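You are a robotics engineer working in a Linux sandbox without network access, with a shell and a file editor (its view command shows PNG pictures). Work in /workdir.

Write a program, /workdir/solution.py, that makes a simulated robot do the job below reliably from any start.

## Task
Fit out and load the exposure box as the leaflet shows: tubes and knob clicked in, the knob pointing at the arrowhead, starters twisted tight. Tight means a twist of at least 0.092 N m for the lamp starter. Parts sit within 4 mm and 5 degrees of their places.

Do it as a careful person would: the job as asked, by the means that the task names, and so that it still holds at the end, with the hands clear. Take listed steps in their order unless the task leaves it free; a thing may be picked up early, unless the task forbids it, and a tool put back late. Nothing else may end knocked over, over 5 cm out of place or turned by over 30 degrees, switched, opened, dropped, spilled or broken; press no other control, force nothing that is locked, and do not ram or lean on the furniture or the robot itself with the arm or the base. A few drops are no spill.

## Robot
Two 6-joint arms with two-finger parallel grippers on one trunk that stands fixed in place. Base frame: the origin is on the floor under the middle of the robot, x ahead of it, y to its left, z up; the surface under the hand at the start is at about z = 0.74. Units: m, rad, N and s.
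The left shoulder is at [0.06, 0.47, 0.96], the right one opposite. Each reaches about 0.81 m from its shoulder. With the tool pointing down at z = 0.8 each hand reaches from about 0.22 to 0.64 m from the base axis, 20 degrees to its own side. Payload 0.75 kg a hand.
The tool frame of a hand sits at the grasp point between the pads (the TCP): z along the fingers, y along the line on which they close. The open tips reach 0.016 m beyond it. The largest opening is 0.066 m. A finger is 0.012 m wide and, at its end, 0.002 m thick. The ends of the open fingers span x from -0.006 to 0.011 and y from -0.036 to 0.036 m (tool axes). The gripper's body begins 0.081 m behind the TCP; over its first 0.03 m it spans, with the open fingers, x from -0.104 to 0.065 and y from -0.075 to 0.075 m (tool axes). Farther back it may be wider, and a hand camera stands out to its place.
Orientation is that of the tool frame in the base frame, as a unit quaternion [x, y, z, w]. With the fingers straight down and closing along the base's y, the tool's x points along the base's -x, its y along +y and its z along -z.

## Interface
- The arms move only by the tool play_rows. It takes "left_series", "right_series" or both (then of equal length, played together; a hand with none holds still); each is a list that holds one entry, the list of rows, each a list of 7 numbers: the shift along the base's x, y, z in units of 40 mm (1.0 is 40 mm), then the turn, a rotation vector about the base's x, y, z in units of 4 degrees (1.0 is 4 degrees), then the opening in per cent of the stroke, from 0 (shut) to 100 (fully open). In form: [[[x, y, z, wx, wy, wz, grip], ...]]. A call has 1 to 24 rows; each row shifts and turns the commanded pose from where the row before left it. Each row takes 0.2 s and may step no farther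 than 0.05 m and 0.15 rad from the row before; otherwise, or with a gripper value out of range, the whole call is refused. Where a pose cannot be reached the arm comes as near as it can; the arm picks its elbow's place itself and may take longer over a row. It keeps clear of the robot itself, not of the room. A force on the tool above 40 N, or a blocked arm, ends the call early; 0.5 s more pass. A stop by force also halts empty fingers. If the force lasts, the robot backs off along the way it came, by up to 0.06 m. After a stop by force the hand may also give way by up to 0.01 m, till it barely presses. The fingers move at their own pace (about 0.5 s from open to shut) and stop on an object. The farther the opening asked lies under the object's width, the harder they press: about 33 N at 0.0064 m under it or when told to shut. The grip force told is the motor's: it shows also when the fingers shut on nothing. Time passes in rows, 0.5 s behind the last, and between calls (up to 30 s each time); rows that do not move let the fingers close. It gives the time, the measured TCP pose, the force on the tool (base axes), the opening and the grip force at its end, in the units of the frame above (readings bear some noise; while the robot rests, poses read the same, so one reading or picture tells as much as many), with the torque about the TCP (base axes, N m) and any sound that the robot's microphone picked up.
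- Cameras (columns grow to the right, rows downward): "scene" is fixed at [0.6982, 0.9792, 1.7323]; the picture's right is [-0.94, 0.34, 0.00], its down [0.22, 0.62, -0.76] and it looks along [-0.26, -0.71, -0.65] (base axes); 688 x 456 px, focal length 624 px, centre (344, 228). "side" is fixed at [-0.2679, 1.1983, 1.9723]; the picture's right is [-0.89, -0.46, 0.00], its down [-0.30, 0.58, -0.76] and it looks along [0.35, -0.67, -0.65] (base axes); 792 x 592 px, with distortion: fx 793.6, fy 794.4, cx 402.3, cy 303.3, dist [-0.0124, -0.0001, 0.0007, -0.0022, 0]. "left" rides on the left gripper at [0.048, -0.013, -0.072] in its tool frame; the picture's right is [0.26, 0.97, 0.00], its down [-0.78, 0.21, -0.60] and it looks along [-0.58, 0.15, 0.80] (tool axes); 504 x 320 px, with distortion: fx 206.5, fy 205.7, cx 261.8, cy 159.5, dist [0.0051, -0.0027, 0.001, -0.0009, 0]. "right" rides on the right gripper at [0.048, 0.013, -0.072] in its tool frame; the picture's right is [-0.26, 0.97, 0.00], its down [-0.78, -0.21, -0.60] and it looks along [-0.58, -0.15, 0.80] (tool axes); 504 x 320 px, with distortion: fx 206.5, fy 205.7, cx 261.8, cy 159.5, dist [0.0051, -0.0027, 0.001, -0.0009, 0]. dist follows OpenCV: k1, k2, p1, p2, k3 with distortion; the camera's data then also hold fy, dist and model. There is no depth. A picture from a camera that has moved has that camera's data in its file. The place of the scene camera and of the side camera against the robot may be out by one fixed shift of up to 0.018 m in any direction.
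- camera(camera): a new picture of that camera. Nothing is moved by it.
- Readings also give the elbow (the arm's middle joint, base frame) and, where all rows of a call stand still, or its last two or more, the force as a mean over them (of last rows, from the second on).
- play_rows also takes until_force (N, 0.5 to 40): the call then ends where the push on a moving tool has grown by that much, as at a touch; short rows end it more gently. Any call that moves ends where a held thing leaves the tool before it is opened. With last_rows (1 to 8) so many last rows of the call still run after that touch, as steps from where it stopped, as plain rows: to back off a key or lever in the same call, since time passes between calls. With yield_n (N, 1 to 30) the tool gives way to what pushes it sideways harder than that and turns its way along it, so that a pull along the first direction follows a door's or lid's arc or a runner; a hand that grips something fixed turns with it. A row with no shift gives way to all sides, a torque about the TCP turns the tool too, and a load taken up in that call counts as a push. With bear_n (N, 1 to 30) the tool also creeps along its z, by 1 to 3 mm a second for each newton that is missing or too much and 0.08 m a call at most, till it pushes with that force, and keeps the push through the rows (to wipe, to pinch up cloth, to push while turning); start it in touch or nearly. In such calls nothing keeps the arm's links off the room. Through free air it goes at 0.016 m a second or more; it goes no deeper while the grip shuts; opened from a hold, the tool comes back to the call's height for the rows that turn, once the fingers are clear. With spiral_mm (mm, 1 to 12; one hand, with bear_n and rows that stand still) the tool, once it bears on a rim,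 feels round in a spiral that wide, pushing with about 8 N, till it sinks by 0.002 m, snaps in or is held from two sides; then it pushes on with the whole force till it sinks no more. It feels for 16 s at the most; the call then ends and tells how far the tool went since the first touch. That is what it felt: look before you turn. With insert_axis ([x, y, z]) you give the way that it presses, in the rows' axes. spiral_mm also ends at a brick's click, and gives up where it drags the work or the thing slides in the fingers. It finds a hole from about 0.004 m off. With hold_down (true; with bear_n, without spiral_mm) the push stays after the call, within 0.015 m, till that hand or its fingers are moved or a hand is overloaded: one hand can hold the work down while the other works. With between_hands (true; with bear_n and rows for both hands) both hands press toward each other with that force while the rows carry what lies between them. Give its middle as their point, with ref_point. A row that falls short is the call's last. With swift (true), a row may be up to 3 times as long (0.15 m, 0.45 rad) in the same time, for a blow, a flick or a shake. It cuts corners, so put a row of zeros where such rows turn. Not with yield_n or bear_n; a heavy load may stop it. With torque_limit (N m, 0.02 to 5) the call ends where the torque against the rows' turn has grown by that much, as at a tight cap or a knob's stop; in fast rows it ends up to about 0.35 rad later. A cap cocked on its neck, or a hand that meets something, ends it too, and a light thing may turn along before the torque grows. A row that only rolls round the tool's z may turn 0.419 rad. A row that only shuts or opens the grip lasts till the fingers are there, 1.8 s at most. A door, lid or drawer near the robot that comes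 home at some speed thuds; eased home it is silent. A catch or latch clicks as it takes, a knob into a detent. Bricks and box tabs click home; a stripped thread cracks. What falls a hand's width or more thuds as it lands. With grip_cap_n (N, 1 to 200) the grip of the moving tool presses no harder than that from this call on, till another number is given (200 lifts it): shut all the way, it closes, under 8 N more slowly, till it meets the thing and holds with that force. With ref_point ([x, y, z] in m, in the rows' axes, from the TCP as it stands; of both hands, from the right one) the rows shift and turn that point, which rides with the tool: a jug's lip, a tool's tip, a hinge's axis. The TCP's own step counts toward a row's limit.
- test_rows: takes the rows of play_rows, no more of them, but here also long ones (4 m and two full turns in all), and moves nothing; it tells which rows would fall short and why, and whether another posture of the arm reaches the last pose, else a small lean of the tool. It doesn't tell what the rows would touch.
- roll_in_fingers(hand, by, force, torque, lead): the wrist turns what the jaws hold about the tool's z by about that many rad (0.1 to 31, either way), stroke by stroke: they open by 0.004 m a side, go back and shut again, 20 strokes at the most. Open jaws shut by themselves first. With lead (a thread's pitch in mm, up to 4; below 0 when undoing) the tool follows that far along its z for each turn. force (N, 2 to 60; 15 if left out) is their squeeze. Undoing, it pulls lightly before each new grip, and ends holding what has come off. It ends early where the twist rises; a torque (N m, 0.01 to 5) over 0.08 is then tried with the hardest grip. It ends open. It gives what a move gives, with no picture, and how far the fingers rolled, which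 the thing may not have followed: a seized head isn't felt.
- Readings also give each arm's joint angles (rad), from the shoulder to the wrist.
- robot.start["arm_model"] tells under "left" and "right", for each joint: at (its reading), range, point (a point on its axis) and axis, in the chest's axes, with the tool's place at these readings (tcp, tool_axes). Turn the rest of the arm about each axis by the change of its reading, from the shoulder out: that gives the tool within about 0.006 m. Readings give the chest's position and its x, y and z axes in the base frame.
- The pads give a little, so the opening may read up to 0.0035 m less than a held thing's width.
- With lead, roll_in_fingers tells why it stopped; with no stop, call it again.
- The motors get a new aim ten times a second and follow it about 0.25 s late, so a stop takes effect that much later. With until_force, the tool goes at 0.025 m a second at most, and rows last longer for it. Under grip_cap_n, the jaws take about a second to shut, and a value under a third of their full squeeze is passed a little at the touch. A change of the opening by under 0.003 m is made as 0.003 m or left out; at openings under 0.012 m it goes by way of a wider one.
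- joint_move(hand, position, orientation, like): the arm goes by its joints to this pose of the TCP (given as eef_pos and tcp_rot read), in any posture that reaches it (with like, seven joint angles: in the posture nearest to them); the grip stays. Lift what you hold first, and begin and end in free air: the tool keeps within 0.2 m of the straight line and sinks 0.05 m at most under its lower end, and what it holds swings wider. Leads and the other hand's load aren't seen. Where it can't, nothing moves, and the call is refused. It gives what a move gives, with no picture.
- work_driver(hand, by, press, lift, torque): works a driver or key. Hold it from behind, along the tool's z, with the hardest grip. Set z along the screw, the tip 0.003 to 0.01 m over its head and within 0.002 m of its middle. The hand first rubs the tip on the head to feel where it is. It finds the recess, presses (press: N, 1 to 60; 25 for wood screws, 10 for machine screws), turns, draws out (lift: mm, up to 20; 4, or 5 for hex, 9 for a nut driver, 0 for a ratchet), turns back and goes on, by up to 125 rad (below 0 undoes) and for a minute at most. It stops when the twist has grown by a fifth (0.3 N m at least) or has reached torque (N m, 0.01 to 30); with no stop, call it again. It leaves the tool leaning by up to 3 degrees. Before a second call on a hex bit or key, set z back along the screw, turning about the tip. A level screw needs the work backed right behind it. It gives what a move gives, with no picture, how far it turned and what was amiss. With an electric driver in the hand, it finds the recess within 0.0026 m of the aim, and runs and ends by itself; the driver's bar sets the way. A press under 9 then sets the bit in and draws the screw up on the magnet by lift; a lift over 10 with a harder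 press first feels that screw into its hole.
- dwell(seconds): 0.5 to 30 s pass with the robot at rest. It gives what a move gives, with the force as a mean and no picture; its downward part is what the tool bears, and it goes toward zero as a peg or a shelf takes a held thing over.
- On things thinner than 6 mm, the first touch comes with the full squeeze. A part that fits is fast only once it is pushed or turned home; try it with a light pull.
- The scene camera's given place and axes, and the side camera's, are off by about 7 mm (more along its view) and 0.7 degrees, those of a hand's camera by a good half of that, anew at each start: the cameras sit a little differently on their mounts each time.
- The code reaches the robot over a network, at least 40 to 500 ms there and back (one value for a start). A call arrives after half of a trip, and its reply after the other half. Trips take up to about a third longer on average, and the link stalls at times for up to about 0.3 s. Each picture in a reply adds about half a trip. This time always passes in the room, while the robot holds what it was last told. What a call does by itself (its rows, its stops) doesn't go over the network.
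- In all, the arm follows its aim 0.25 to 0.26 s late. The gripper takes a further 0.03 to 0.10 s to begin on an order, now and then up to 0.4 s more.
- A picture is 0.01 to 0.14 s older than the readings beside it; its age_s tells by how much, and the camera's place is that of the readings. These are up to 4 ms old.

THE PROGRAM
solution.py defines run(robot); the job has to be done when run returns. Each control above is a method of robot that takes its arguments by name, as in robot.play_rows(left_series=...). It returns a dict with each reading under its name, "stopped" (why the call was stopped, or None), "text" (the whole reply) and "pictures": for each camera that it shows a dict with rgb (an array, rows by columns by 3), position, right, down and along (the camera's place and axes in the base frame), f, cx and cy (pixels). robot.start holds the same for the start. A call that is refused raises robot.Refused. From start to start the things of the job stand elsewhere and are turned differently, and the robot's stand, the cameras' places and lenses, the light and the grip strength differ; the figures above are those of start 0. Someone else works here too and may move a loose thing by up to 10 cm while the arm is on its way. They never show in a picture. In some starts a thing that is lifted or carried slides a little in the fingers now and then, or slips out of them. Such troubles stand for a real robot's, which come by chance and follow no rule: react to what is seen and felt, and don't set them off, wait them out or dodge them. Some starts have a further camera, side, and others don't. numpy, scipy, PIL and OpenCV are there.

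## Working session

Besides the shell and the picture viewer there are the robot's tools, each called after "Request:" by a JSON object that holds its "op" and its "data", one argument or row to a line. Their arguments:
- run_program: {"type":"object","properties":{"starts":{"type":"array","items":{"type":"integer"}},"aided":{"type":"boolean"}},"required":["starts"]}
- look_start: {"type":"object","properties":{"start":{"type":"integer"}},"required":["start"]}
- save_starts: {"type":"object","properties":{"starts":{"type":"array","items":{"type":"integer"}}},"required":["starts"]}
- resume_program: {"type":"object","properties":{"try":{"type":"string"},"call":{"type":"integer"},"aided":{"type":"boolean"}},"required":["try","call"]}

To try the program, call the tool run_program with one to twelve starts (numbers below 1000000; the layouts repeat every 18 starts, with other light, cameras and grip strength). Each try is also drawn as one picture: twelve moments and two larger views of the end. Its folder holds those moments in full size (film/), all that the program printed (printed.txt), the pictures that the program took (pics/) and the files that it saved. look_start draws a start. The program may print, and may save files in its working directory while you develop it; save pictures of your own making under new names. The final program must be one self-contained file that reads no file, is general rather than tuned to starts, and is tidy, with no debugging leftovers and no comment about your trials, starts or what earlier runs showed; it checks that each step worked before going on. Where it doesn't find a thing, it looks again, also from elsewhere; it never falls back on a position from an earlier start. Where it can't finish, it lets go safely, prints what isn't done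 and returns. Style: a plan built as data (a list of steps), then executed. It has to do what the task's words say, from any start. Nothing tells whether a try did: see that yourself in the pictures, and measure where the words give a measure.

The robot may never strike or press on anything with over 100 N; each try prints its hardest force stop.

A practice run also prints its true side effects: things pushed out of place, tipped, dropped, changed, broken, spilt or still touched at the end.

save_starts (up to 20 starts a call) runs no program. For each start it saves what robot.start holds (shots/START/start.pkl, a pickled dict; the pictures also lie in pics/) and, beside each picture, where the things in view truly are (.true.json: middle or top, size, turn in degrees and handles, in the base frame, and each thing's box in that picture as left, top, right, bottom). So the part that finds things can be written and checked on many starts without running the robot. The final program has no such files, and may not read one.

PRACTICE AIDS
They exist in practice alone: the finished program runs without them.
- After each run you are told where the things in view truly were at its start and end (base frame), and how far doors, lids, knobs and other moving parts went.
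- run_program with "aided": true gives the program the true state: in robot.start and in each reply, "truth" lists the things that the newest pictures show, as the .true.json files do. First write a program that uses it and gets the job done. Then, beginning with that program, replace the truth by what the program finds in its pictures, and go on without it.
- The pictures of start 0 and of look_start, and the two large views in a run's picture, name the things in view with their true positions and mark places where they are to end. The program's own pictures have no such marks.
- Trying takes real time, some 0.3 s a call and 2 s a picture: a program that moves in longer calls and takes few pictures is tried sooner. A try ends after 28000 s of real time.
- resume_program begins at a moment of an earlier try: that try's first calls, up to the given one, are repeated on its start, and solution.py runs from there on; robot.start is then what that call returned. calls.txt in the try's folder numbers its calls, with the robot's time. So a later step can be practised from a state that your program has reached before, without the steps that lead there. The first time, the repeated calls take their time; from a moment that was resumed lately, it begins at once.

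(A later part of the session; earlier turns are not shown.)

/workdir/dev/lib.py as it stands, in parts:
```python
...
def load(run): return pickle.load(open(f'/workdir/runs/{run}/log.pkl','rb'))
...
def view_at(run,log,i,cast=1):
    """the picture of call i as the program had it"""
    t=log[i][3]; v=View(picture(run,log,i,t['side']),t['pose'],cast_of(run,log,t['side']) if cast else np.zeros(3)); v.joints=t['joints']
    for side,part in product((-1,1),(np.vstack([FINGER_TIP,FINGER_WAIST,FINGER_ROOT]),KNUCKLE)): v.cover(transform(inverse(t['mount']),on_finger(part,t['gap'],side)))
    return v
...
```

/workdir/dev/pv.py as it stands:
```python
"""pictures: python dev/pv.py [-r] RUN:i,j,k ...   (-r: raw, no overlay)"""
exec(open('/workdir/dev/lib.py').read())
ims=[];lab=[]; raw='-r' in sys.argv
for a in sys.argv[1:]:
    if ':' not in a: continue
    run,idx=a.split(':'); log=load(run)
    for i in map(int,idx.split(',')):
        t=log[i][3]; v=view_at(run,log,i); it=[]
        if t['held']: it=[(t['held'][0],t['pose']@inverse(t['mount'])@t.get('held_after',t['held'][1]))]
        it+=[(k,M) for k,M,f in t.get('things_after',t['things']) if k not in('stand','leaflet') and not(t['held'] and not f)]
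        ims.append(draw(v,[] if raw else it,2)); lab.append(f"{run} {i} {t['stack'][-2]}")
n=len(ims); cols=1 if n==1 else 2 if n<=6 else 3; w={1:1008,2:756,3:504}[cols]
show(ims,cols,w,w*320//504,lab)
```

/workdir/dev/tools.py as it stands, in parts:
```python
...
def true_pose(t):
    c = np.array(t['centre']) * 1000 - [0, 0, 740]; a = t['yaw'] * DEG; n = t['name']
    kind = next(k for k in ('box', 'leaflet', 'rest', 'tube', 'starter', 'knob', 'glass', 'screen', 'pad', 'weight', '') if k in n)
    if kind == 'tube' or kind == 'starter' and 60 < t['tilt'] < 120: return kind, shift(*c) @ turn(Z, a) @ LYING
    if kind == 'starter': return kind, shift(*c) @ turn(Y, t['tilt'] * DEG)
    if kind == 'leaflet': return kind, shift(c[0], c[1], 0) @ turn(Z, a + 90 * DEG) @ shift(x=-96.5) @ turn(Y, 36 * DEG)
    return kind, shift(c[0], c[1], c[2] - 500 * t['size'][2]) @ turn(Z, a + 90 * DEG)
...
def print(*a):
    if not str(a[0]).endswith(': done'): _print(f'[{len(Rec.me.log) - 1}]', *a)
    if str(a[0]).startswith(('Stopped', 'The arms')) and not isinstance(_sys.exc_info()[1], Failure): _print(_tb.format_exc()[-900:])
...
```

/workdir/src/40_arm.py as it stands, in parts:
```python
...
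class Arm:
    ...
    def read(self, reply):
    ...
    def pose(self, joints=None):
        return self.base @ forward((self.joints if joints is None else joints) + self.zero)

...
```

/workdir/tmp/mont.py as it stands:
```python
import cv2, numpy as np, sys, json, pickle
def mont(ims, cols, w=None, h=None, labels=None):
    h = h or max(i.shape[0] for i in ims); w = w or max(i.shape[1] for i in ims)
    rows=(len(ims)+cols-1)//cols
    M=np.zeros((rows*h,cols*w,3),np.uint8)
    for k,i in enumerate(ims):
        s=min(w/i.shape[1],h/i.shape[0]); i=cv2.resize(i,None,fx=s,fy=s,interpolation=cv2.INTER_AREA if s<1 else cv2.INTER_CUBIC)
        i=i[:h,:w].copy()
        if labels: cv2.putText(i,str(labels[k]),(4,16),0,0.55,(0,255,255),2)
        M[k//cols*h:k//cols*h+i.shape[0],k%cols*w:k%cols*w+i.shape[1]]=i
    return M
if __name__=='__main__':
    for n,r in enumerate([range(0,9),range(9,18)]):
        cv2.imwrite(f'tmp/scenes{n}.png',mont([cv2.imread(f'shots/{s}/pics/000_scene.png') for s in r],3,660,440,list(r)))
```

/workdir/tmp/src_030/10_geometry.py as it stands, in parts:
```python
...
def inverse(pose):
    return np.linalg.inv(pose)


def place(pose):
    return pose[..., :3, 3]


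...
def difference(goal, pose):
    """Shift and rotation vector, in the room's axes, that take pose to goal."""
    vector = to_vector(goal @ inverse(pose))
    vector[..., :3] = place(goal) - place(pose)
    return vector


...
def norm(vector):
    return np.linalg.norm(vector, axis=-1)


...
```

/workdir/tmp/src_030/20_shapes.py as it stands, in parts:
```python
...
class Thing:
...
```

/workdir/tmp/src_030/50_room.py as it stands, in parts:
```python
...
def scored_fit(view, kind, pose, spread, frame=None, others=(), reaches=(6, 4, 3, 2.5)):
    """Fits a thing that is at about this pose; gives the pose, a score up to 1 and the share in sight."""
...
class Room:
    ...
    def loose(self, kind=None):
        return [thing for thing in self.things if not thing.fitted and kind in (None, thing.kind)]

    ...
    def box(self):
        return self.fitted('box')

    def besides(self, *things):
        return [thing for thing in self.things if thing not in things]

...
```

```bash
cd /workdir; python dev/tr.py 036_start700018 411 470 | grep -v nudge | cut -c1-190; echo; python dev/tr.py 036_start700019 446 470 | grep -v nudge | cut -c1-190; python dev/pv.py 036_start700018:383,387,389,391,398 036_start700019:408
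```

```text
411 l sinks_in>glide (334.9,142.2,95.8) err(0.0,0.0,0.0) push9 F(2,-4,13) g17.4 held(389.6,146.5,57.9) true(389.3,141.0,58.0) 4 yaw-1/180
412 l lower_into>glide (334.0,142.9,106.4) err(-0.9,1.0,-1.8) F(-1,-0,-7) g17.4 held(388.5,147.1,68.3) true(388.3,141.0,69.0) 4 yaw-1/180
413 l lower_into>look_in_hand seen(-0.6,0.4,-0.1) inhand(-1.8,-0.0,0.0)(0.1,-3.9,0.0) est-true(-0.8,4.3,-0.8) tilt4.0
414 l settle>glide (334.0,142.7,108.1) err(-0.2,1.6,1.3) F(-6,8,-1) g17.4 held(388.6,147.7,70.4) true(388.3,142.0,70.0) 0 yaw-1/180
418 l sinks_in>glide (334.7,139.9,96.9) err(0.5,-1.3,0.1) F(1,-1,4) g17.4 held(389.3,144.5,59.0) true(389.3,139.0,59.0) 3 yaw-1/179
419 l sinks_in>glide (335.0,139.8,95.3) err(0.8,-1.4,5.5) F(-1,-1,20) g17.4 held(389.6,144.4,57.4) true(389.3,139.0,58.0) 4 yaw-1/179
420 l sinks_in>glide (335.2,139.4,95.2) err(0.2,-0.3,-0.0) push9 F(2,-4,18) g17.4 held(389.9,144.0,57.4) true(389.3,139.0,58.0) 4 yaw-1/179
421 l lower_into>glide (335.9,139.0,105.2) err(1.1,-2.0,-2.7) F(-1,-1,-8) g17.4 held(390.5,143.7,67.4) true(390.3,138.0,68.0) 4 yaw-1/179
422 l lower_into>look_in_hand seen(-0.6,-0.4,-0.1) inhand(-1.8,0.0,-0.5)(-0.0,-3.8,-0.1) est-true(-0.8,3.9,-0.4) tilt4.0
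423 l settle>glide (335.9,141.3,106.5) err(1.5,0.9,0.2) F(-6,9,-2) g17.4 held(390.5,146.8,69.2) true(390.3,142.0,69.0) 0 yaw-1/179
429 l sinks_in>glide (334.9,140.6,96.6) err(0.6,0.2,0.3) F(1,-1,5) g17.4 held(389.5,146.1,59.2) true(389.3,141.0,59.0) 3 yaw-1/179
430 l sinks_in>glide (334.8,140.8,94.2) err(0.4,0.4,4.9) F(-0,-1,18) g17.4 held(389.3,146.4,56.8) true(389.3,141.0,58.0) 4 yaw-1/179
431 l sinks_in>glide (334.9,140.6,95.1) err(0.2,-0.2,0.9) push9 F(3,-5,16) g17.4 held(389.5,146.2,57.8) true(389.3,141.0,58.0) 4 yaw-1/180
432 l lower_into>glide (333.8,141.4,107.6) err(-1.0,0.9,0.2) F(-0,1,-7) g17.4 held(388.2,147.1,70.1) true(388.3,142.0,70.0) 4 yaw-1/180
433 l lower_into>look_in_hand seen(-0.3,-0.3,0.0) inhand(-1.4,0.0,-0.7)(-0.0,-4.0,-0.0) est-true(-0.1,3.5,-0.5) tilt4.0
434 l settle>glide (333.9,139.6,105.9) err(-0.0,0.4,0.3) F(-6,9,-0) g17.4 held(388.5,146.2,69.5) true(388.3,140.0,69.0) 0 yaw-1/179
435 l sinks_in>glide (334.1,138.9,95.9) err(0.1,-0.2,0.3) F(0,0,4) g17.4 held(388.7,145.3,59.4) true(388.3,139.0,59.0) 3 yaw-1/179
436 l sinks_in>glide (334.2,138.7,94.0) err(0.2,-0.5,5.4) F(2,-4,18) g17.4 held(388.8,145.1,57.5) true(388.3,139.0,58.0) 4 yaw-1/179
437 l sinks_in>glide (334.3,138.8,94.0) err(0.2,0.1,0.0) push9 F(-0,1,13) g17.4 held(389.0,145.3,57.6) true(388.3,139.0,58.0) 4 yaw-1/180
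438 l lower_into>glide (334.5,138.8,104.6) err(-0.2,-0.8,-1.9) F(0,-1,-8) g17.4 held(389.1,145.0,68.0) true(389.3,139.0,69.0) 5 yaw-1/179
439 l lower_into>look_in_hand seen(-0.7,0.4,-0.5) inhand(-1.8,-0.0,-0.5)(0.0,-4.1,0.0) est-true(-0.2,4.1,-1.1) tilt5.0
440 l settle>glide (335.4,139.3,105.4) err(0.8,0.5,0.7) F(-5,10,-1) g17.4 held(390.1,146.3,69.3) true(390.3,142.0,69.0) 0 yaw-1/179
443 l sinks_in>glide (335.6,138.6,95.5) err(1.0,-0.2,0.9) F(2,-1,4) g17.4 held(390.4,145.8,59.6) true(390.3,140.0,59.0) 3 yaw-1/180
444 l sinks_in>glide (336.3,138.8,93.6) err(1.7,-0.0,6.0) F(0,-1,14) g17.4 held(391.3,146.0,58.1) true(390.3,140.0,58.0) 4 yaw-1/180
445 l sinks_in>glide (336.3,138.8,93.6) err(0.0,0.0,0.0) push9 F(0,0,14) g17.4 held(391.3,146.1,58.1) true(390.3,140.0,58.0) 4 yaw-1/180
446 l lower_into>glide (334.0,139.0,105.9) err(-0.7,0.2,-0.2) F(1,-0,-8) g17.4 held(388.6,146.3,69.9) true(388.3,140.0,70.0) 4 yaw-1/180
447 l lower_into>look_in_hand seen(-0.1,0.3,-0.0) inhand(-2.3,-0.1,-0.5)(0.2,-4.1,0.1) est-true(0.2,4.0,-0.5) tilt4.0
448 l settle>glide (334.8,139.1,104.4) err(0.4,-0.4,-0.3) F(-7,11,-1) g17.4 held(389.5,146.7,68.8) true(389.3,142.0,69.0) 0 yaw-1/180
449 l sinks_in>glide (335.0,139.7,94.4) err(0.6,0.1,-0.4) F(-4,4,2) g17.4 held(389.7,147.4,58.8) true(389.3,143.0,59.0) 3 yaw-1/180
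450 l sinks_in>glide (334.5,140.3,92.1) err(0.1,0.8,4.4) F(1,-1,14) g17.4 held(389.2,148.2,56.5) true(389.3,143.0,57.0) 4 yaw-1/180
451 l sinks_in>glide (334.9,140.5,92.2) err(0.3,0.2,0.1) push9 F(5,-6,16) g17.4 held(389.6,148.3,56.6) true(389.3,143.0,57.0) 4 yaw-1/180
452 l lower_into>glide (334.6,138.8,105.0) err(-0.1,0.3,-0.7) F(1,0,-8) g17.4 held(389.2,146.8,69.4) true(389.3,142.0,70.0) 4 yaw-1/180
453 l lower_into>look_in_hand seen(-0.2,0.1,0.0) inhand(-1.4,0.0,-1.0)(0.0,-4.3,-0.1) est-true(-0.1,3.1,-0.3) tilt4.0
454 l settle>glide (335.4,136.3,105.7) err(1.4,-0.7,1.7) F(-6,11,-1) g17.4 held(390.2,144.4,70.8) true(389.3,140.0,70.0) 0 yaw-1/179
457 l sinks_in>glide (334.1,137.5,95.0) err(0.1,0.5,1.1) F(2,-3,4) g17.4 held(388.9,145.8,60.3) true(388.3,141.0,60.0) 3 yaw-1/180
458 l sinks_in>glide (334.4,136.9,92.0) err(0.4,-0.0,5.0) F(-9,12,8) g17.4 held(389.2,145.2,57.2) true(389.3,140.0,58.0) 4 yaw-1/179
459 l sinks_in>glide (334.4,136.9,92.0) err(0.0,-0.0,0.0) push9 F(4,-7,13) g17.4 held(389.2,145.2,57.2) true(389.3,140.0,58.0) 4 yaw-1/179
460 l lower_into>glide (334.5,138.3,105.8) err(-0.2,0.6,0.9) F(-0,-0,-8) g17.4 held(389.1,146.5,70.9) true(389.3,141.0,72.0) 4 yaw-1/179
461 l lower_into>look_in_hand seen(-0.3,0.3,0.0) inhand(-1.4,-0.0,-0.9)(0.0,-4.0,0.0) est-true(-0.2,3.9,-1.0) tilt4.0
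462 l settle>glide (336.0,138.3,104.5) err(0.7,0.8,1.3) F(-6,12,0) g17.4 held(390.8,147.3,70.5) true(390.3,143.0,70.0) 0 yaw-1/179
467 l sinks_in>glide (335.1,138.0,92.5) err(-0.2,0.5,-0.7) F(-6,9,3) g17.4 held(389.7,147.2,58.4) true(389.3,141.0,59.0) 3 yaw-1/180
468 l sinks_in>glide (334.9,137.5,91.4) err(-0.3,-0.0,5.2) F(-4,4,11) g17.4 held(389.6,146.8,57.2) true(389.3,141.0,58.0) 4 yaw-1/180
469 l sinks_in>glide (335.0,138.1,91.5) err(0.1,0.6,0.2) push9 F(5,-7,15) g17.4 held(389.7,147.4,57.4) true(389.3,141.0,58.0) 4 yaw-1/180
470 l lower_into>glide (335.0,137.3,103.0) err(0.4,0.4,-1.1) F(0,1,-7) g17.4 held(389.6,146.2,68.6) true(389.3,141.0,69.0) 4 yaw-1/179

446 l sinks_in>glide (389.9,-4.9,104.2) err(0.0,-0.0,-0.3) push9 F(-3,4,7) g15.3 held(387.1,-5.4,65.3) true(386.0,-5.7,65.0) 17 yaw-180/-0
447 l lower_into>glide (390.7,1.0,117.6) err(-1.6,2.9,-6.2) F(-4,7,-7) g15.3 held(387.1,1.4,78.8) true(388.0,0.3,78.0) 17 yaw-179/0
448 l lower_into>look_in_hand seen(-0.1,0.2,-1.1) inhand(-4.1,0.1,-0.2)(0.1,-2.8,-0.2) est-true(3.3,1.3,1.0) tilt17.0
449 l settle>glide (388.8,-3.5,128.1) err(-1.0,-1.8,6.6) F(-15,20,-3) g15.3 held(388.1,-3.4,89.5) true(385.0,-3.7,88.0) 15 yaw-180/0
451 l sinks_in>glide (390.5,-0.6,108.9) err(0.7,1.1,-2.6) F(-3,4,2) g15.3 held(389.2,-0.1,70.3) true(387.0,-0.7,70.0) 14 yaw-180/-0
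452 l sinks_in>glide (390.3,-2.3,108.5) err(0.5,-0.6,4.0) F(4,-6,1) g15.3 held(389.2,-2.1,69.9) true(387.0,-1.7,69.0) 14 yaw-180/-0
453 l sinks_in>glide (390.9,-2.4,107.4) err(0.5,-0.1,-1.2) push9 F(3,-5,8) g15.3 held(389.9,-2.1,68.7) true(387.0,-1.7,68.0) 14 yaw-180/-0
454 l lower_into>glide (391.8,-2.5,127.9) err(1.9,-0.3,4.3) F(-3,3,-6) g15.3 held(391.0,-2.6,89.3) true(388.0,-2.7,88.0) 15 yaw-180/1
455 l lower_into>look_in_hand seen(0.3,0.3,-0.6) inhand(-0.2,-0.1,-0.8)(0.5,-0.3,0.0) est-true(3.2,-0.0,1.0) tilt15.0
456 l settle>glide (391.2,-1.9,118.2) err(1.1,0.3,-3.1) F(-14,20,-4) g15.3 held(390.2,-1.2,80.3) true(388.0,-1.7,79.0) 14 yaw-180/0
460 l sinks_in>glide (389.2,-1.4,108.8) err(-1.0,0.8,-2.5) F(17,-23,-2) g15.3 held(388.1,-0.8,70.9) true(386.0,-1.7,69.0) 14 yaw-180/-0
461 l sinks_in>glide (389.7,-2.1,103.2) err(-0.4,0.1,-1.1) F(4,-4,6) g15.3 held(388.7,-1.5,65.3) true(386.0,-1.7,64.0) 14 yaw-180/-0
462 l sinks_in>glide (392.0,-3.3,99.7) err(1.8,-1.0,10.9) F(8,-9,16) g15.3 held(391.3,-3.1,61.8) true(388.0,-2.7,60.0) 10 yaw-180/0
463 l sinks_in>glide (391.9,-3.2,98.0) err(-0.1,0.1,-1.8) push9 F(-4,5,7) g15.3 held(391.2,-3.0,60.1) true(388.0,-3.7,59.0) 8 yaw-180/0
464 l centre_in>glide (391.9,-3.9,102.8) err(0.0,-0.7,2.8) F(-4,6,-6) g15.3 held(391.2,-3.8,64.9) true(388.0,-3.7,64.0) 8 yaw-180/0
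465 l settle>glide (390.0,-0.2,100.2) err(-0.2,0.6,-2.6) F(15,-20,-3) g15.3 held(388.9,0.6,62.3) true(386.0,0.3,62.0) 7 yaw-180/-0
467 l centre_in>let_go>grip (389.6,0.0,100.2) F(-2,2,0) g22.3 held(388.4,0.8,62.4) true(389.0,0.3,53.0) 0 yaw-180/-1
468 l let_go>glide (388.5,0.9,146.7) err(-1.1,0.8,-3.5) F(-12,16,-4) g22.3
469 l look>travel (406.9,18.9,211.9) err(-1.8,-1.2,3.4)
470 l look seen(-0.1,-0.8,-0.4) misfit 0.1 0.6 0.2 | 0.4 -0.5 0.0 leg ('right', 2, 44, 12, ([ 316., -506.,   -0.]), ([389.,  42.,  74.]), True)
```

View /workdir/tmp/a.png

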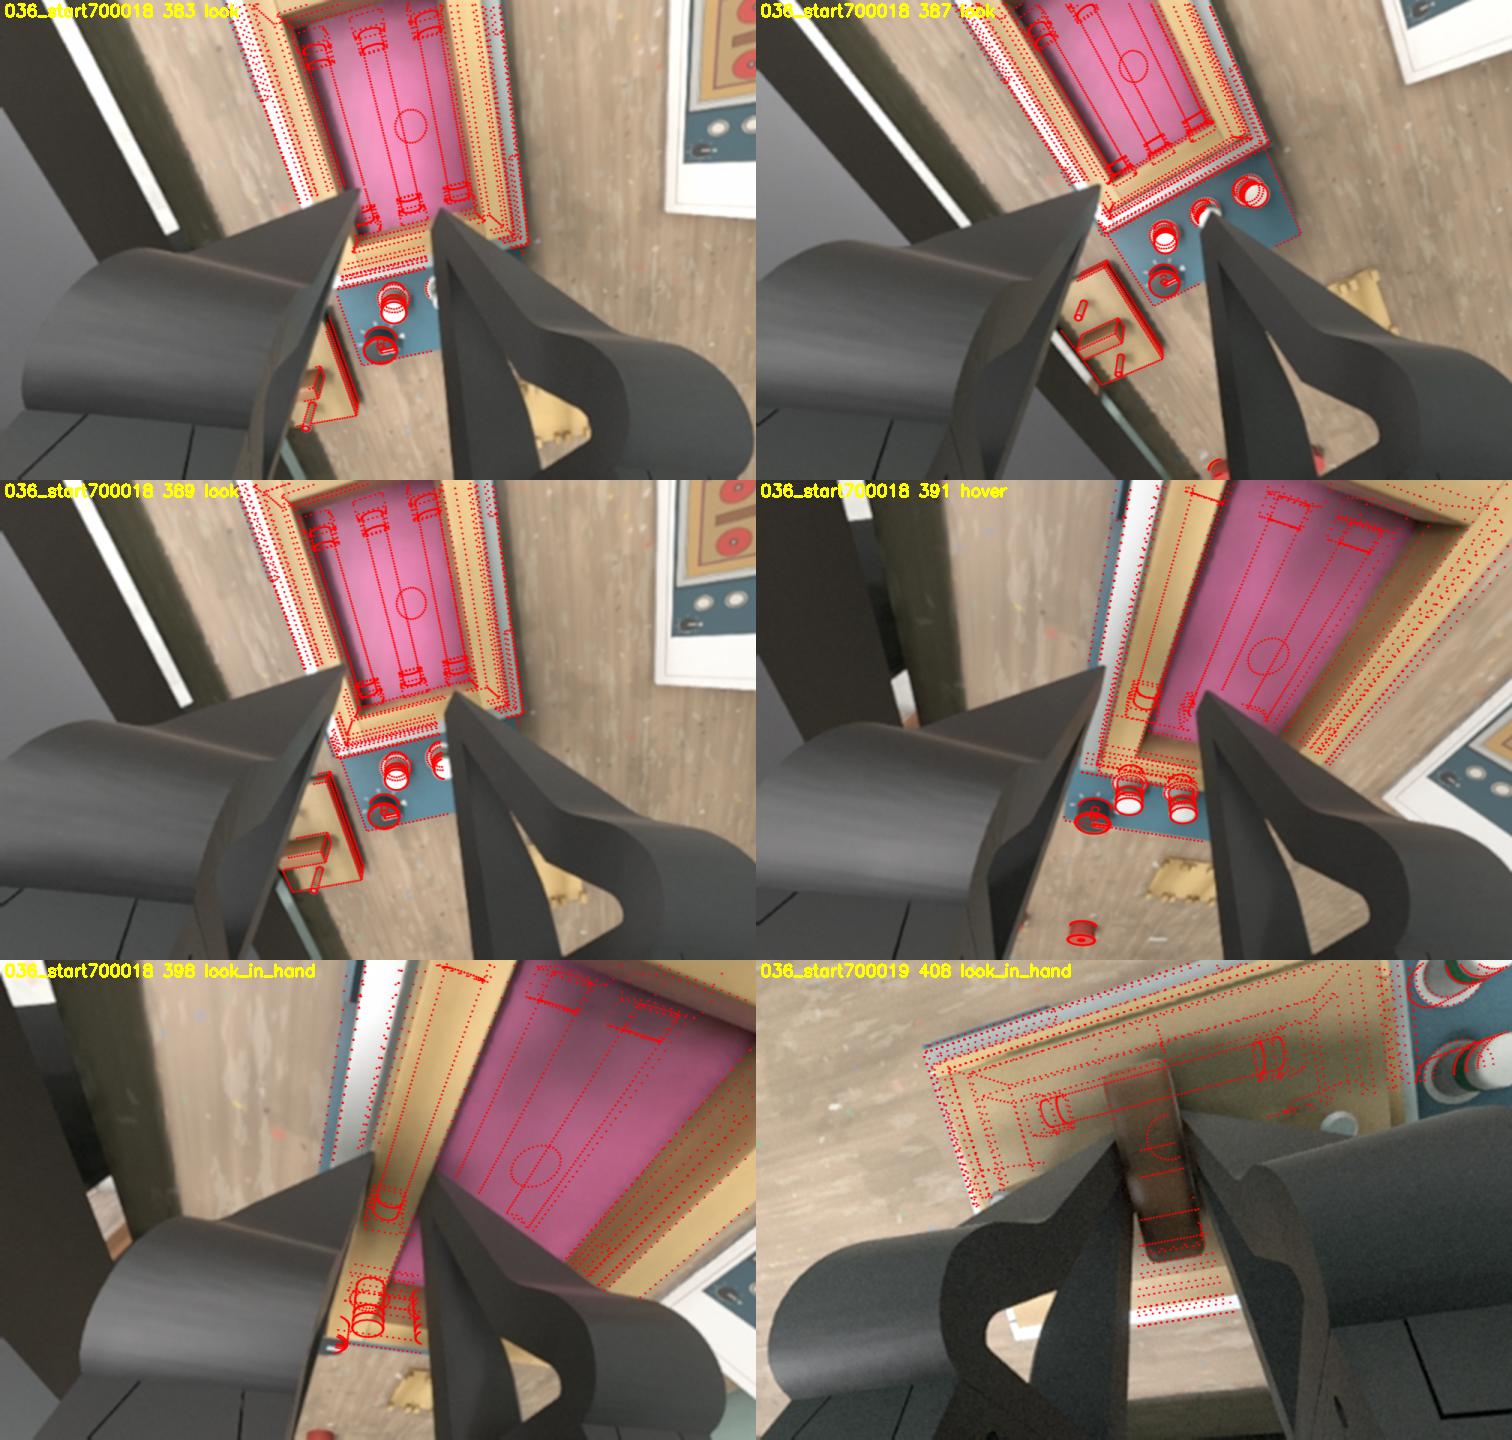

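```bash
cd /workdir; cat > tmp/t129.py <<'E'
exec(open('/workdir/dev/lib.py').read())
np.set_printoptions(precision=1)
from multiprocessing import Pool
class A: held=None
def job(run):
    try: log=load(run)
    except Exception: return []
    out=[];T={}
    for i,(n,kw,r,t) in enumerate(log):
        for x in r.get('truth',[]): T[true_pose(x)[0]]=x
        if 'misfit' in t and t['step']!='centring' and t['thing'][0] in('glass','screen','pad') and n=='camera':
            room=Room(); room.things=[Thing(*x) for x in t['things']]; k=t['thing'][0]; goal=t['goal']
            th=min(room.loose(k),key=lambda x:norm(place(x.pose)-place(goal)))
            v=view_at(run,log,i); moved=t['as_seen']; others=room.besides(th)
            res=[scored_fit(v,k,p,(3,3,2,.02,.02,.08),None,others,(9,6,4,3,2.5)) for p in(moved@goal,th.pose)]
            E=[difference(inverse(moved)@x[0],goal)[:3] for x in res]
            tr=place(room.box.pose@inverse(true_pose(T['box'])[1])@true_pose(T[k])[1])-place(goal)
            if norm(E[0]-E[1])>1.5: out.append(f"{run} {i} {k} true {tr} release {place(th.pose)-place(goal)} | goal {E[0]} {res[0][1]:.3f} | rel {E[1]} {res[1][1]:.3f}")
            else: out.append('')
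    return out
R=sum(Pool(2).map(job,[r for r in sorted(os.listdir('/workdir/runs')) if r>='024']),[])
print(len(R)); print(*[r for r in R if r],sep='\n')
E
time python tmp/t129.py
```

```text
185
024_start63 398 pad true [-1.  -1.8  0.6] release [-0.9 -0.9  2.7] | goal [-1.5 -0.7 -0.4] 0.286 | rel [-2.  -1.5  1.9] 0.320
024_start63 428 pad true [-0.   1.2  0.6] release [-1.1  1.1  7.7] | goal [-0.9  0.8  0.2] 0.450 | rel [-0.9  2.5  5.5] 0.306
024_start64 406 glass true [ 0. -1.  0.] release [ 0.8 -0.5 -0.9] | goal [-0.  -0.9  2.1] 0.582 | rel [ 1.2 -0.3  0. ] 0.569
024_start68 470 pad true [-0.  -0.7  1.9] release [-0.7 -1.  16.2] | goal [-0.6 -0.3  0.4] 0.495 | rel [ 1.8 -0.1 14.6] 0.219
025_start72 918 pad true [ 1. -1. -0.] release [ 1.5 -1.9  3.6] | goal [-1.  -1.6 -0.2] 0.364 | rel [-2.  -3.1  4.4] 0.354
025_start74 528 screen true [ -0.9 -14.    7. ] release [-0.4  0.3  7.5] | goal [ 0.8 -2.   0.8] 0.375 | rel [-1.5 -1.   7.4] 0.398
025_start79 386 glass true [-0. -1.  0.] release [-0.2 -2.1  0.1] | goal [-0.9 -0.1  1.7] 0.555 | rel [ 0.  -0.5 -1.2] 0.563
025_start79 468 pad true [ 1. -1.  0.] release [ 1.2 -0.6  2.9] | goal [0.6 0.9 0.4] 0.312 | rel [1.2 1.8 3.2] 0.263
025_start84 480 glass true [0. 0. 0.] release [-0.6 -0.5  1.1] | goal [-0.4  0.6 -0.2] 0.583 | rel [-1.5  0.1  1.7] 0.587
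025_start84 522 screen true [ 2.3 29.   8. ] release [1.5 0.4 5.6] | goal [0.2 0.8 0.6] 0.308 | rel [ 0.6 -0.6  5.7] 0.349
025_start84 549 screen true [ 0.2 16.   7. ] release [-2.5  0.2  8.5] | goal [-0.3  1.   0.5] 0.341 | rel [-2.8  0.2  8.3] 0.325
025_start84 631 pad true [-4.  3.  7.] release [ 1.2  1.8 10.9] | goal [-1.1  1.1  1.2] 0.444 | rel [-2.6  0.1  8.3] 0.413
025_start88 499 glass true [-0. -1.  0.] release [ 0.2 -2.1  0.8] | goal [-0.7  0.8  0.1] 0.595 | rel [-0.5 -0.9 -1.7] 0.629
025_start88 543 screen true [1. 2. 0.] release [0.3 0.4 9.1] | goal [-0.3  1.4 -1. ] 0.485 | rel [-0.5  3.3  6.3] 0.448
026_start103 153 pad true [ 1. -0.  0.] release [0.1 0.9 4.2] | goal [1.  0.5 0.4] 0.382 | rel [1.8 1.7 4.6] 0.332
026_start107 152 pad true [-1. -0. -0.] release [0.2 0.6 3.7] | goal [-0.6 -0.   0.2] 0.349 | rel [-1.8 -1.4  5. ] 0.306
026_start98 96 glass true [ 1. -1.  0.] release [ 1.6 -0.7 -0.6] | goal [-0.   0.3  2.4] 0.648 | rel [ 1.1 -0.8 -1.1] 0.756
026_start98 146 pad true [-2.  0.  0.] release [-1.1  0.  12.8] | goal [-0.3  1.5 -0.8] 0.423 | rel [ 2.5  2.4 13.4] 0.171
027_start111 423 pad true [-1.  1. -0.] release [-0.9  1.4  6.2] | goal [-1.9  1.   0. ] 0.350 | rel [-3.4  2.9  6.2] 0.345
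027_start116 334 glass true [ 1. -1.  0.] release [ 1.7 -2.3  0.7] | goal [ 0.1 -1.2  1.4] 0.587 | rel [ 1.2 -2.1 -1.7] 0.622
027_start119 432 glass true [ 1. -1.  0.] release [-0.5 -0.8  0.1] | goal [ 0.7  0.6 -0. ] 0.586 | rel [ 1.2 -0.6 -1.6] 0.578
027_start119 489 pad true [ 0. -1. -0.] release [-0.7  0.3  6. ] | goal [-0.2  0.1  0.7] 0.351 | rel [-0.4  1.5  5.2] 0.293
027_start121 531 pad true [0. 0. 0.] release [-1.2  0.4  6.4] | goal [0.3 0.1 0.3] 0.467 | rel [1.3 1.6 5. ] 0.338
027_start123 439 glass true [-1. -1. -0.] release [ 0.6 -1.2  0.2] | goal [-1.4  0.1  0.2] 0.564 | rel [-1.  -1.6 -2. ] 0.591
027_start125 343 glass true [-1. -0. -0.] release [0.7 0.5 0.5] | goal [-1.1  0.  -1.3] 0.685 | rel [-1.9  1.   1.6] 0.650
027_start125 392 pad true [ 0. -0. -0.] release [-0.2 -0.4 12.3] | goal [0.1 0.4 0. ] 0.319 | rel [ 1.9 -3.  11.2] 0.253
028_start201 430 pad true [-0.  2. -0.] release [-1.3  0.5  8.9] | goal [0.5 0.8 0.3] 0.427 | rel [2.1 3.1 8. ] 0.291
028_start202 399 glass true [-0.  0.  0.] release [ 1.7 -2.4  2.1] | goal [-0.  -0.8  1. ] 0.600 | rel [ 1.2 -1.8 -2.5] 0.639
028_start203 439 glass true [1. 0. 0.] release [ 1.9 -0.9  0.8] | goal [0.1 0.6 1.9] 0.589 | rel [ 1.4  0.  -2.1] 0.582
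028_start203 472 screen true [-0.  3.  7.] release [0.  0.3 8.4] | goal [1.6 1.7 0.8] 0.453 | rel [-0.2  3.6  6.8] 0.476
028_start204 461 screen true [-0.  1.  6.] release [-0.3  0.3  8.2] | goal [0.7 0.5 1.3] 0.435 | rel [-0.6  2.3  5.8] 0.471
028_start204 488 screen true [0. 3. 7.] release [-2.7  0.1  8.2] | goal [0.3 1.7 0.8] 0.432 | rel [-1.2  4.3  5.5] 0.486
028_start204 518 screen true [0. 3. 7.] release [-2.2 -0.6  9.8] | goal [0.1 1.8 0.7] 0.439 | rel [-3.   0.9 10.1] 0.424
028_start204 639 pad true [ 1.  3. 12.] release [ 0.3  0.6 15.1] | goal [0.9 0.5 0.1] 0.104 | rel [-1.   1.1 16.4] -0.004
028_start205 336 glass true [ 0. -0.  0.] release [0.7 0.5 0.1] | goal [-0.5  0.9  1.6] 0.590 | rel [0.2 1.5 0.3] 0.593
028_start205 360 screen true [ 0. -2. -0.] release [-0.5 -0.2  8.8] | goal [-0.8 -1.7 -0.8] 0.475 | rel [-3.4  1.5  7.3] 0.395
028_start205 386 pad true [-0.  1. -0.] release [0.1 0.6 9.5] | goal [-0.7  0.9  0.2] 0.392 | rel [-2.5  3.4  9.8] 0.317
030_start200 434 glass true [ 0. -1. -0.] release [ 0.8 -0.1  1.1] | goal [-0.5 -0.4 -1.2] 0.633 | rel [-2.2  1.2  3. ] 0.547
030_start207 411 pad true [-1. -1. -0.] release [ 0.1 -0.3  7.6] | goal [-1.1 -0.5 -0.7] 0.338 | rel [-2.3 -2.3  5.3] 0.366
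030_start207 442 pad true [-1. -1. -0.] release [-0.9 -0.4  7.8] | goal [-0.5  0.2  0.6] 0.355 | rel [-2.   1.9  7.2] 0.323
030_start208 356 glass true [1. 0. 0.] release [ 1.7  0.  -1.6] | goal [0.2 0.4 1.6] 0.617 | rel [ 1.2 -0.4 -1.6] 0.604
031_start211 507 screen true [-1.  1.  0.] release [-0.7  0.3  6.4] | goal [-1.   1.2 -0.8] 0.468 | rel [-1.3 -2.4  4.7] 0.388
031_start213 421 glass true [ 1. -0. -0.] release [ 0.7 -0.4  0.1] | goal [-0.2  0.6  0.9] 0.615 | rel [ 0.7  1.1 -0.7] 0.608
031_start215 375 glass true [-0. -1.  0.] release [ 0.7 -1.   0.4] | goal [-1.5  1.5  2.4] 0.538 | rel [-0.3 -0.2 -1.5] 0.637
031_start215 430 pad true [ 1. -0. -0.] release [-0.3  0.3 10.2] | goal [-0.3 -0.5 -0. ] 0.383 | rel [-2.2 -3.   9. ] 0.299
031_start216 352 glass true [-1. -1.  0.] release [-0.1  0.9  2.7] | goal [-0.9 -1.3  1.5] 0.606 | rel [-1.6 -0.2  3.5] 0.534
031_start216 407 pad true [0. 0. 0.] release [-0.5 -0.8  6.3] | goal [-0.3  1.   0.1] 0.377 | rel [-0.5 -0.4  4.3] 0.304
033_start223 377 pad true [-1. -2. -0.] release [-0.7 -1.9 26.4] | goal [-0.4 -1.2 -0.3] 0.398 | rel [ 1.5 -2.3 27.7] 0.091
033_start224 372 screen true [-0. -1.  0.] release [-0.3  0.1  5.1] | goal [ 0.6 -1.5 -1.7] 0.477 | rel [-0.9  0.5  3.1] 0.432
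034_start5006 470 pad true [0. 0. 0.] release [0.1 0.3 6. ] | goal [0.1 0.2 0.4] 0.366 | rel [1.2 1.9 6. ] 0.283
034_start5008 461 pad true [ 1. -1.  0.] release [ 0.9 -0.5  7.3] | goal [ 0.6 -0.6  0.5] 0.414 | rel [1.3 0.8 5.2] 0.349
034_start5015 498 glass true [ 1. -1. -0.] release [ 0.6 -2.7  1.9] | goal [ 0.  -1.3  0.3] 0.621 | rel [ 1.2 -1.8 -2.7] 0.671
034_start5018 404 glass true [ 1. -1. -0.] release [ 2.  -2.1  0.1] | goal [-0.1  0.4  2.6] 0.575 | rel [ 1.4 -0.8 -1.5] 0.625
036_start700002 345 glass true [-1. -1.  0.] release [ 0.6 -0.8  2.5] | goal [-1.4 -1.4 -1.1] 0.674 | rel [-2.6  0.4  2.4] 0.569
036_start700002 392 pad true [ 1. -0.  0.] release [ 1.4  0.4 -0.1] | goal [ 0.8  0.6 -0.9] 0.301 | rel [1.2 0.  0.7] 0.325
036_start700011 396 pad true [-1. -0. -0.] release [-0.6 -0.4  2.3] | goal [-1.1  0.5 -0.3] 0.372 | rel [-1.8 -0.3  2.6] 0.330
036_start700012 360 glass true [-1. -1. -0.] release [-0.3 -1.5 -0.4] | goal [-1.6  1.3  0.6] 0.582 | rel [-1.2 -0.4 -1.6] 0.647
036_start700012 419 pad true [ 2. -1. -0.] release [ 1.  -0.1  7.5] | goal [ 0.3 -0.6  0.2] 0.324 | rel [1.5 1.2 6.6] 0.267
036_start700014 389 glass true [-0. -1. -0.] release [ 0.9 -1.2  1.5] | goal [-0.4 -0.7  2.2] 0.534 | rel [ 0.5 -1.1 -0. ] 0.569
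036_start700014 451 pad true [-1.  1. -0.] release [-1.2  0.3  7.1] | goal [-0.5 -0.3  0. ] 0.396 | rel [-0.6  1.6  5.6] 0.315
036_start700018 363 glass true [-0. -1. -0.] release [ 0.9 -1.2  0.1] | goal [0.8 0.3 0.1] 0.581 | rel [ 0.7 -1.7 -1.2] 0.636
036_start700018 383 screen true [-1.  1. -0.] release [-0.6 -0.   7. ] | goal [ 0.   1.  -0.9] 0.486 | rel [-2.2  3.9  6.3] 0.487
036_start700018 532 pad true [ 1. -1. -0.] release [-0.7  0.2  5.7] | goal [ 0.8 -1.2  0.3] 0.313 | rel [ 1.6 -0.1  4. ] 0.311
036_start700019 333 glass true [-1. -1.  0.] release [ 0.4 -1.2  1.9] | goal [-1.9 -0.6  1.3] 0.561 | rel [-1.2 -2.5 -0.9] 0.637
036_start700019 419 pad true [-5. -0. -0.] release [0.  0.2 5.7] | goal [-3.5  0.7 -0. ] 0.487 | rel [-4.4  1.9  4.5] 0.429
036_start700019 470 pad true [-0.  1. -0.] release [0.4 0.5 9.3] | goal [0.1 0.6 0.2] 0.356 | rel [1.4 2.9 7.9] 0.297
real	0m33.264s
user	0m59.966s
sys	0m1.342s
```

```bash
cd /workdir; python dev/tr.py 033_start223 362 377 | cut -c1-190; python dev/tr.py 031_start215 416 430 | cut -c1-190;  python dev/tr.py 036_start700014 438 451 | cut -c1-190
```

```text
362 r settle>nudge (377.6,49.8,121.7) err(-0.0,-1.2,-3.9) F(8,14,-3) g15.2 held(381.1,49.6,82.1) true(380.8,49.5,82.0) 0 yaw0/-180
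363 r settle>glide (377.7,50.6,128.9) err(0.1,-0.4,3.3) F(-0,-0,-3) g15.2 held(381.3,50.7,89.3) true(380.8,50.5,89.0) 0 yaw0/-180
364 r sinks_in>glide (377.6,51.0,113.9) err(-0.0,-0.0,0.8) F(0,1,3) g15.2 held(381.1,51.0,74.4) true(380.8,50.5,75.0) 0 yaw0/-180
365 r sinks_in>glide (377.2,50.7,107.0) err(-0.3,-0.3,0.9) F(2,4,3) g15.2 held(380.8,50.7,67.4) true(380.8,50.5,68.0) 0 yaw0/-180
366 r sinks_in>glide (378.5,51.0,93.7) err(1.0,-0.0,3.1) F(2,1,2) g15.2 held(382.4,51.1,54.1) true(381.8,50.5,54.0) 0 yaw0/-180
367 r centre_in>glide (378.9,53.0,100.9) err(0.3,2.0,5.2) F(6,14,-5) g15.2 held(382.7,53.5,61.3) true(382.8,52.5,62.0) 1 yaw1/-179
368 r settle>nudge (377.7,48.6,96.8) err(0.2,-1.9,-3.7) F(-3,-4,-4) g15.2 held(381.2,48.5,57.2) true(380.8,48.5,58.0) 0 yaw0/-180
369 r settle>glide (378.8,52.0,106.0) err(1.4,1.5,5.1) F(-6,-13,-5) g15.2 held(382.4,52.3,66.4) true(381.8,52.5,67.0) 1 yaw0/-180
370 r settle>nudge (376.2,49.6,103.0) err(-1.5,-0.8,-2.8) F(-1,-3,-4) g15.2 held(379.6,49.4,63.3) true(379.8,49.5,64.0) 0 yaw0/-180
371 r settle>glide (379.2,53.2,114.7) err(1.8,2.7,8.7) F(11,23,-3) g15.2 held(383.2,53.9,75.1) true(382.8,53.5,76.0) 1 yaw0/-180
372 r settle>glide (378.1,51.1,115.0) err(0.7,0.6,0.3) F(-2,-5,0) g15.2 held(381.7,51.1,75.4) true(381.8,50.5,75.0) 0 yaw0/-180
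373 r settle>nudge (377.6,49.9,119.0) err(0.1,-0.7,4.2) F(-3,-4,-1) g15.2 held(381.1,49.6,79.4) true(380.8,49.5,79.0) 0 yaw0/-180
374 r centre_in>let_go>grip (377.6,49.9,119.0) F(-4,-8,-2) g22.4 held(381.1,49.6,79.4) true(380.8,49.5,53.0) 0 yaw1/-180
375 r let_go>glide (374.7,48.1,164.1) err(-2.9,-1.7,-4.9) F(-9,-18,-1) g22.4
376 r look>travel (356.2,42.2,233.5) err(0.0,-1.3,-0.6)
377 r look seen(-0.3,0.3,-1.1) misfit -0.4 -1.2 -0.3 | -0.7 0.2 0.3 leg ('right', 0, 44, 0, ([ 349., -399.,    0.]), ([382.,   8.,  74.]), True)
416 r settle>nudge (392.1,1.1,128.4) err(0.2,0.1,-1.2) F(10,14,1) g15.4 held(389.3,1.3,86.7) true(389.7,0.9,87.0) 1 yaw-0/0
417 r sinks_in>glide (392.1,0.9,113.9) err(-0.2,-0.1,-1.8) F(-1,-2,2) g15.4 held(389.0,0.8,72.2) true(389.7,-0.1,72.0) 1 yaw-0/0
418 r sinks_in>glide (393.5,0.9,106.9) err(1.3,-0.1,-1.8) F(2,4,3) g15.4 held(390.4,0.8,65.2) true(390.7,0.9,66.0) 1 yaw-0/0
419 r sinks_in>glide (394.1,1.7,95.3) err(1.8,0.6,2.1) F(4,5,6) g15.4 held(391.0,1.5,53.5) true(390.7,0.9,54.0) 0 yaw1/0
420 r centre_in>glide (395.8,4.2,103.9) err(1.8,2.5,6.6) F(-4,-6,-6) g15.4 held(393.0,4.4,62.2) true(392.7,3.9,62.0) 0 yaw1/0
421 r settle>glide (393.3,0.6,101.6) err(1.0,-0.1,-2.3) F(4,6,-6) g15.4 held(390.2,0.5,59.9) true(390.7,0.9,61.0) 0 yaw-0/-0
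422 r settle>nudge (391.3,0.9,103.7) err(-1.1,0.1,2.1) F(-9,-13,-3) g15.4 held(387.8,0.8,62.0) true(388.7,0.9,63.0) 1 yaw1/0
423 r settle>nudge (393.1,1.8,105.5) err(0.7,0.9,1.8) F(-10,-15,-3) g15.4 held(390.0,1.9,63.7) true(389.7,1.9,64.0) 0 yaw-0/-0
424 r settle>nudge (392.1,0.4,105.8) err(-0.4,-0.5,0.3) F(-10,-15,-4) g15.4 held(388.8,0.1,64.1) true(388.7,-0.1,65.0) 0 yaw-0/-0
425 r settle>nudge (393.6,1.0,105.8) err(1.1,0.1,-0.0) F(0,-2,-1) g15.4 held(390.5,0.9,64.0) true(390.7,0.9,65.0) 0 yaw-0/0
426 r settle>nudge (392.6,0.4,104.9) err(0.1,-0.5,-0.9) F(-1,-2,-3) g15.4 held(389.4,0.2,63.2) true(389.7,-0.1,64.0) 0 yaw-0/-0
427 r centre_in>let_go>grip (392.6,0.4,104.9) F(-0,-0,-1) g22.3 held(389.4,0.2,63.2) true(390.7,-0.1,53.0) 0 yaw-0/-0
428 r let_go>glide (391.4,-0.5,154.8) err(-1.2,-0.9,-0.1) F(-3,-3,-6) g22.3
429 r look>travel (407.3,-16.5,217.7) err(-0.1,2.0,4.6)
430 r look seen(1.7,1.3,-0.8) misfit -0.3 -0.5 -0.0 | -0.8 -0.4 -0.5 leg ('right', 2, 44, 12, ([ 317., -507.,    0.]), ([390.,  41.,  74.]), True)
438 l settle>nudge (445.8,145.5,125.7) err(-1.1,0.9,-1.0) F(-6,6,-4) g15.4 held(441.6,145.3,84.9) true(442.0,145.2,85.0) 0 yaw-0/-0
439 l settle>nudge (449.0,142.8,127.3) err(2.0,-1.8,1.6) F(5,-5,0) g15.4 held(445.4,142.1,86.5) true(445.0,142.2,85.0) 1 yaw-1/-1
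440 l settle>nudge (447.0,144.5,126.7) err(0.0,-0.1,-0.6) F(4,-4,-3) g15.4 held(443.1,144.1,85.9) true(444.0,144.2,85.0) 0 yaw-0/-0
441 l sinks_in>glide (446.2,145.9,113.1) err(-0.1,1.7,-1.0) F(2,-1,4) g15.4 held(442.5,146.1,72.2) true(442.0,145.2,71.0) 1 yaw-0/-0
442 l sinks_in>glide (446.1,145.9,106.0) err(-0.3,1.7,-1.1) F(0,-0,3) g15.4 held(442.4,146.1,65.1) true(442.0,145.2,64.0) 1 yaw-0/-0
443 l sinks_in>glide (446.8,145.1,95.6) err(0.5,0.9,4.1) F(0,1,10) g15.4 held(443.4,145.1,54.7) true(443.0,144.2,53.0) 0 yaw-1/-1
444 l centre_in>glide (447.3,145.0,98.4) err(0.5,-0.2,0.8) F(-1,-0,-6) g15.4 held(443.6,145.1,57.6) true(444.0,145.2,57.0) 0 yaw-1/-1
445 l settle>nudge (445.7,146.3,99.2) err(-1.0,0.9,0.8) F(-7,5,-3) g15.4 held(441.7,146.8,58.4) true(442.0,146.2,58.0) 1 yaw-1/-1
446 l settle>nudge (447.3,144.7,101.2) err(0.5,-0.7,1.9) F(-8,6,-2) g15.4 held(443.5,144.9,60.3) true(443.0,145.2,60.0) 1 yaw-0/-0
447 l settle>nudge (446.8,145.2,100.9) err(-0.1,-0.1,-0.3) F(-5,3,-2) g15.4 held(442.8,145.5,60.1) true(443.0,145.2,59.0) 1 yaw-0/-1
448 l centre_in>let_go>grip (446.5,144.9,100.9) F(-0,-1,-1) g22.3 held(442.6,145.2,60.1) true(443.0,146.2,53.0) 0 yaw-1/-1
449 l let_go>glide (446.2,145.7,148.0) err(-0.3,0.7,-2.9) F(0,-0,-6) g22.3
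450 l look>travel (460.4,161.2,219.9) err(-0.4,-0.1,-0.5)
451 l look seen(-0.8,0.7,-0.4) misfit -0.5 -0.3 0.0 | 0.5 -0.4 -0.6 leg ('right', 0, 44, 0, ([ 550., -320.,    0.]), ([290., -25.,   0.]), False)
```

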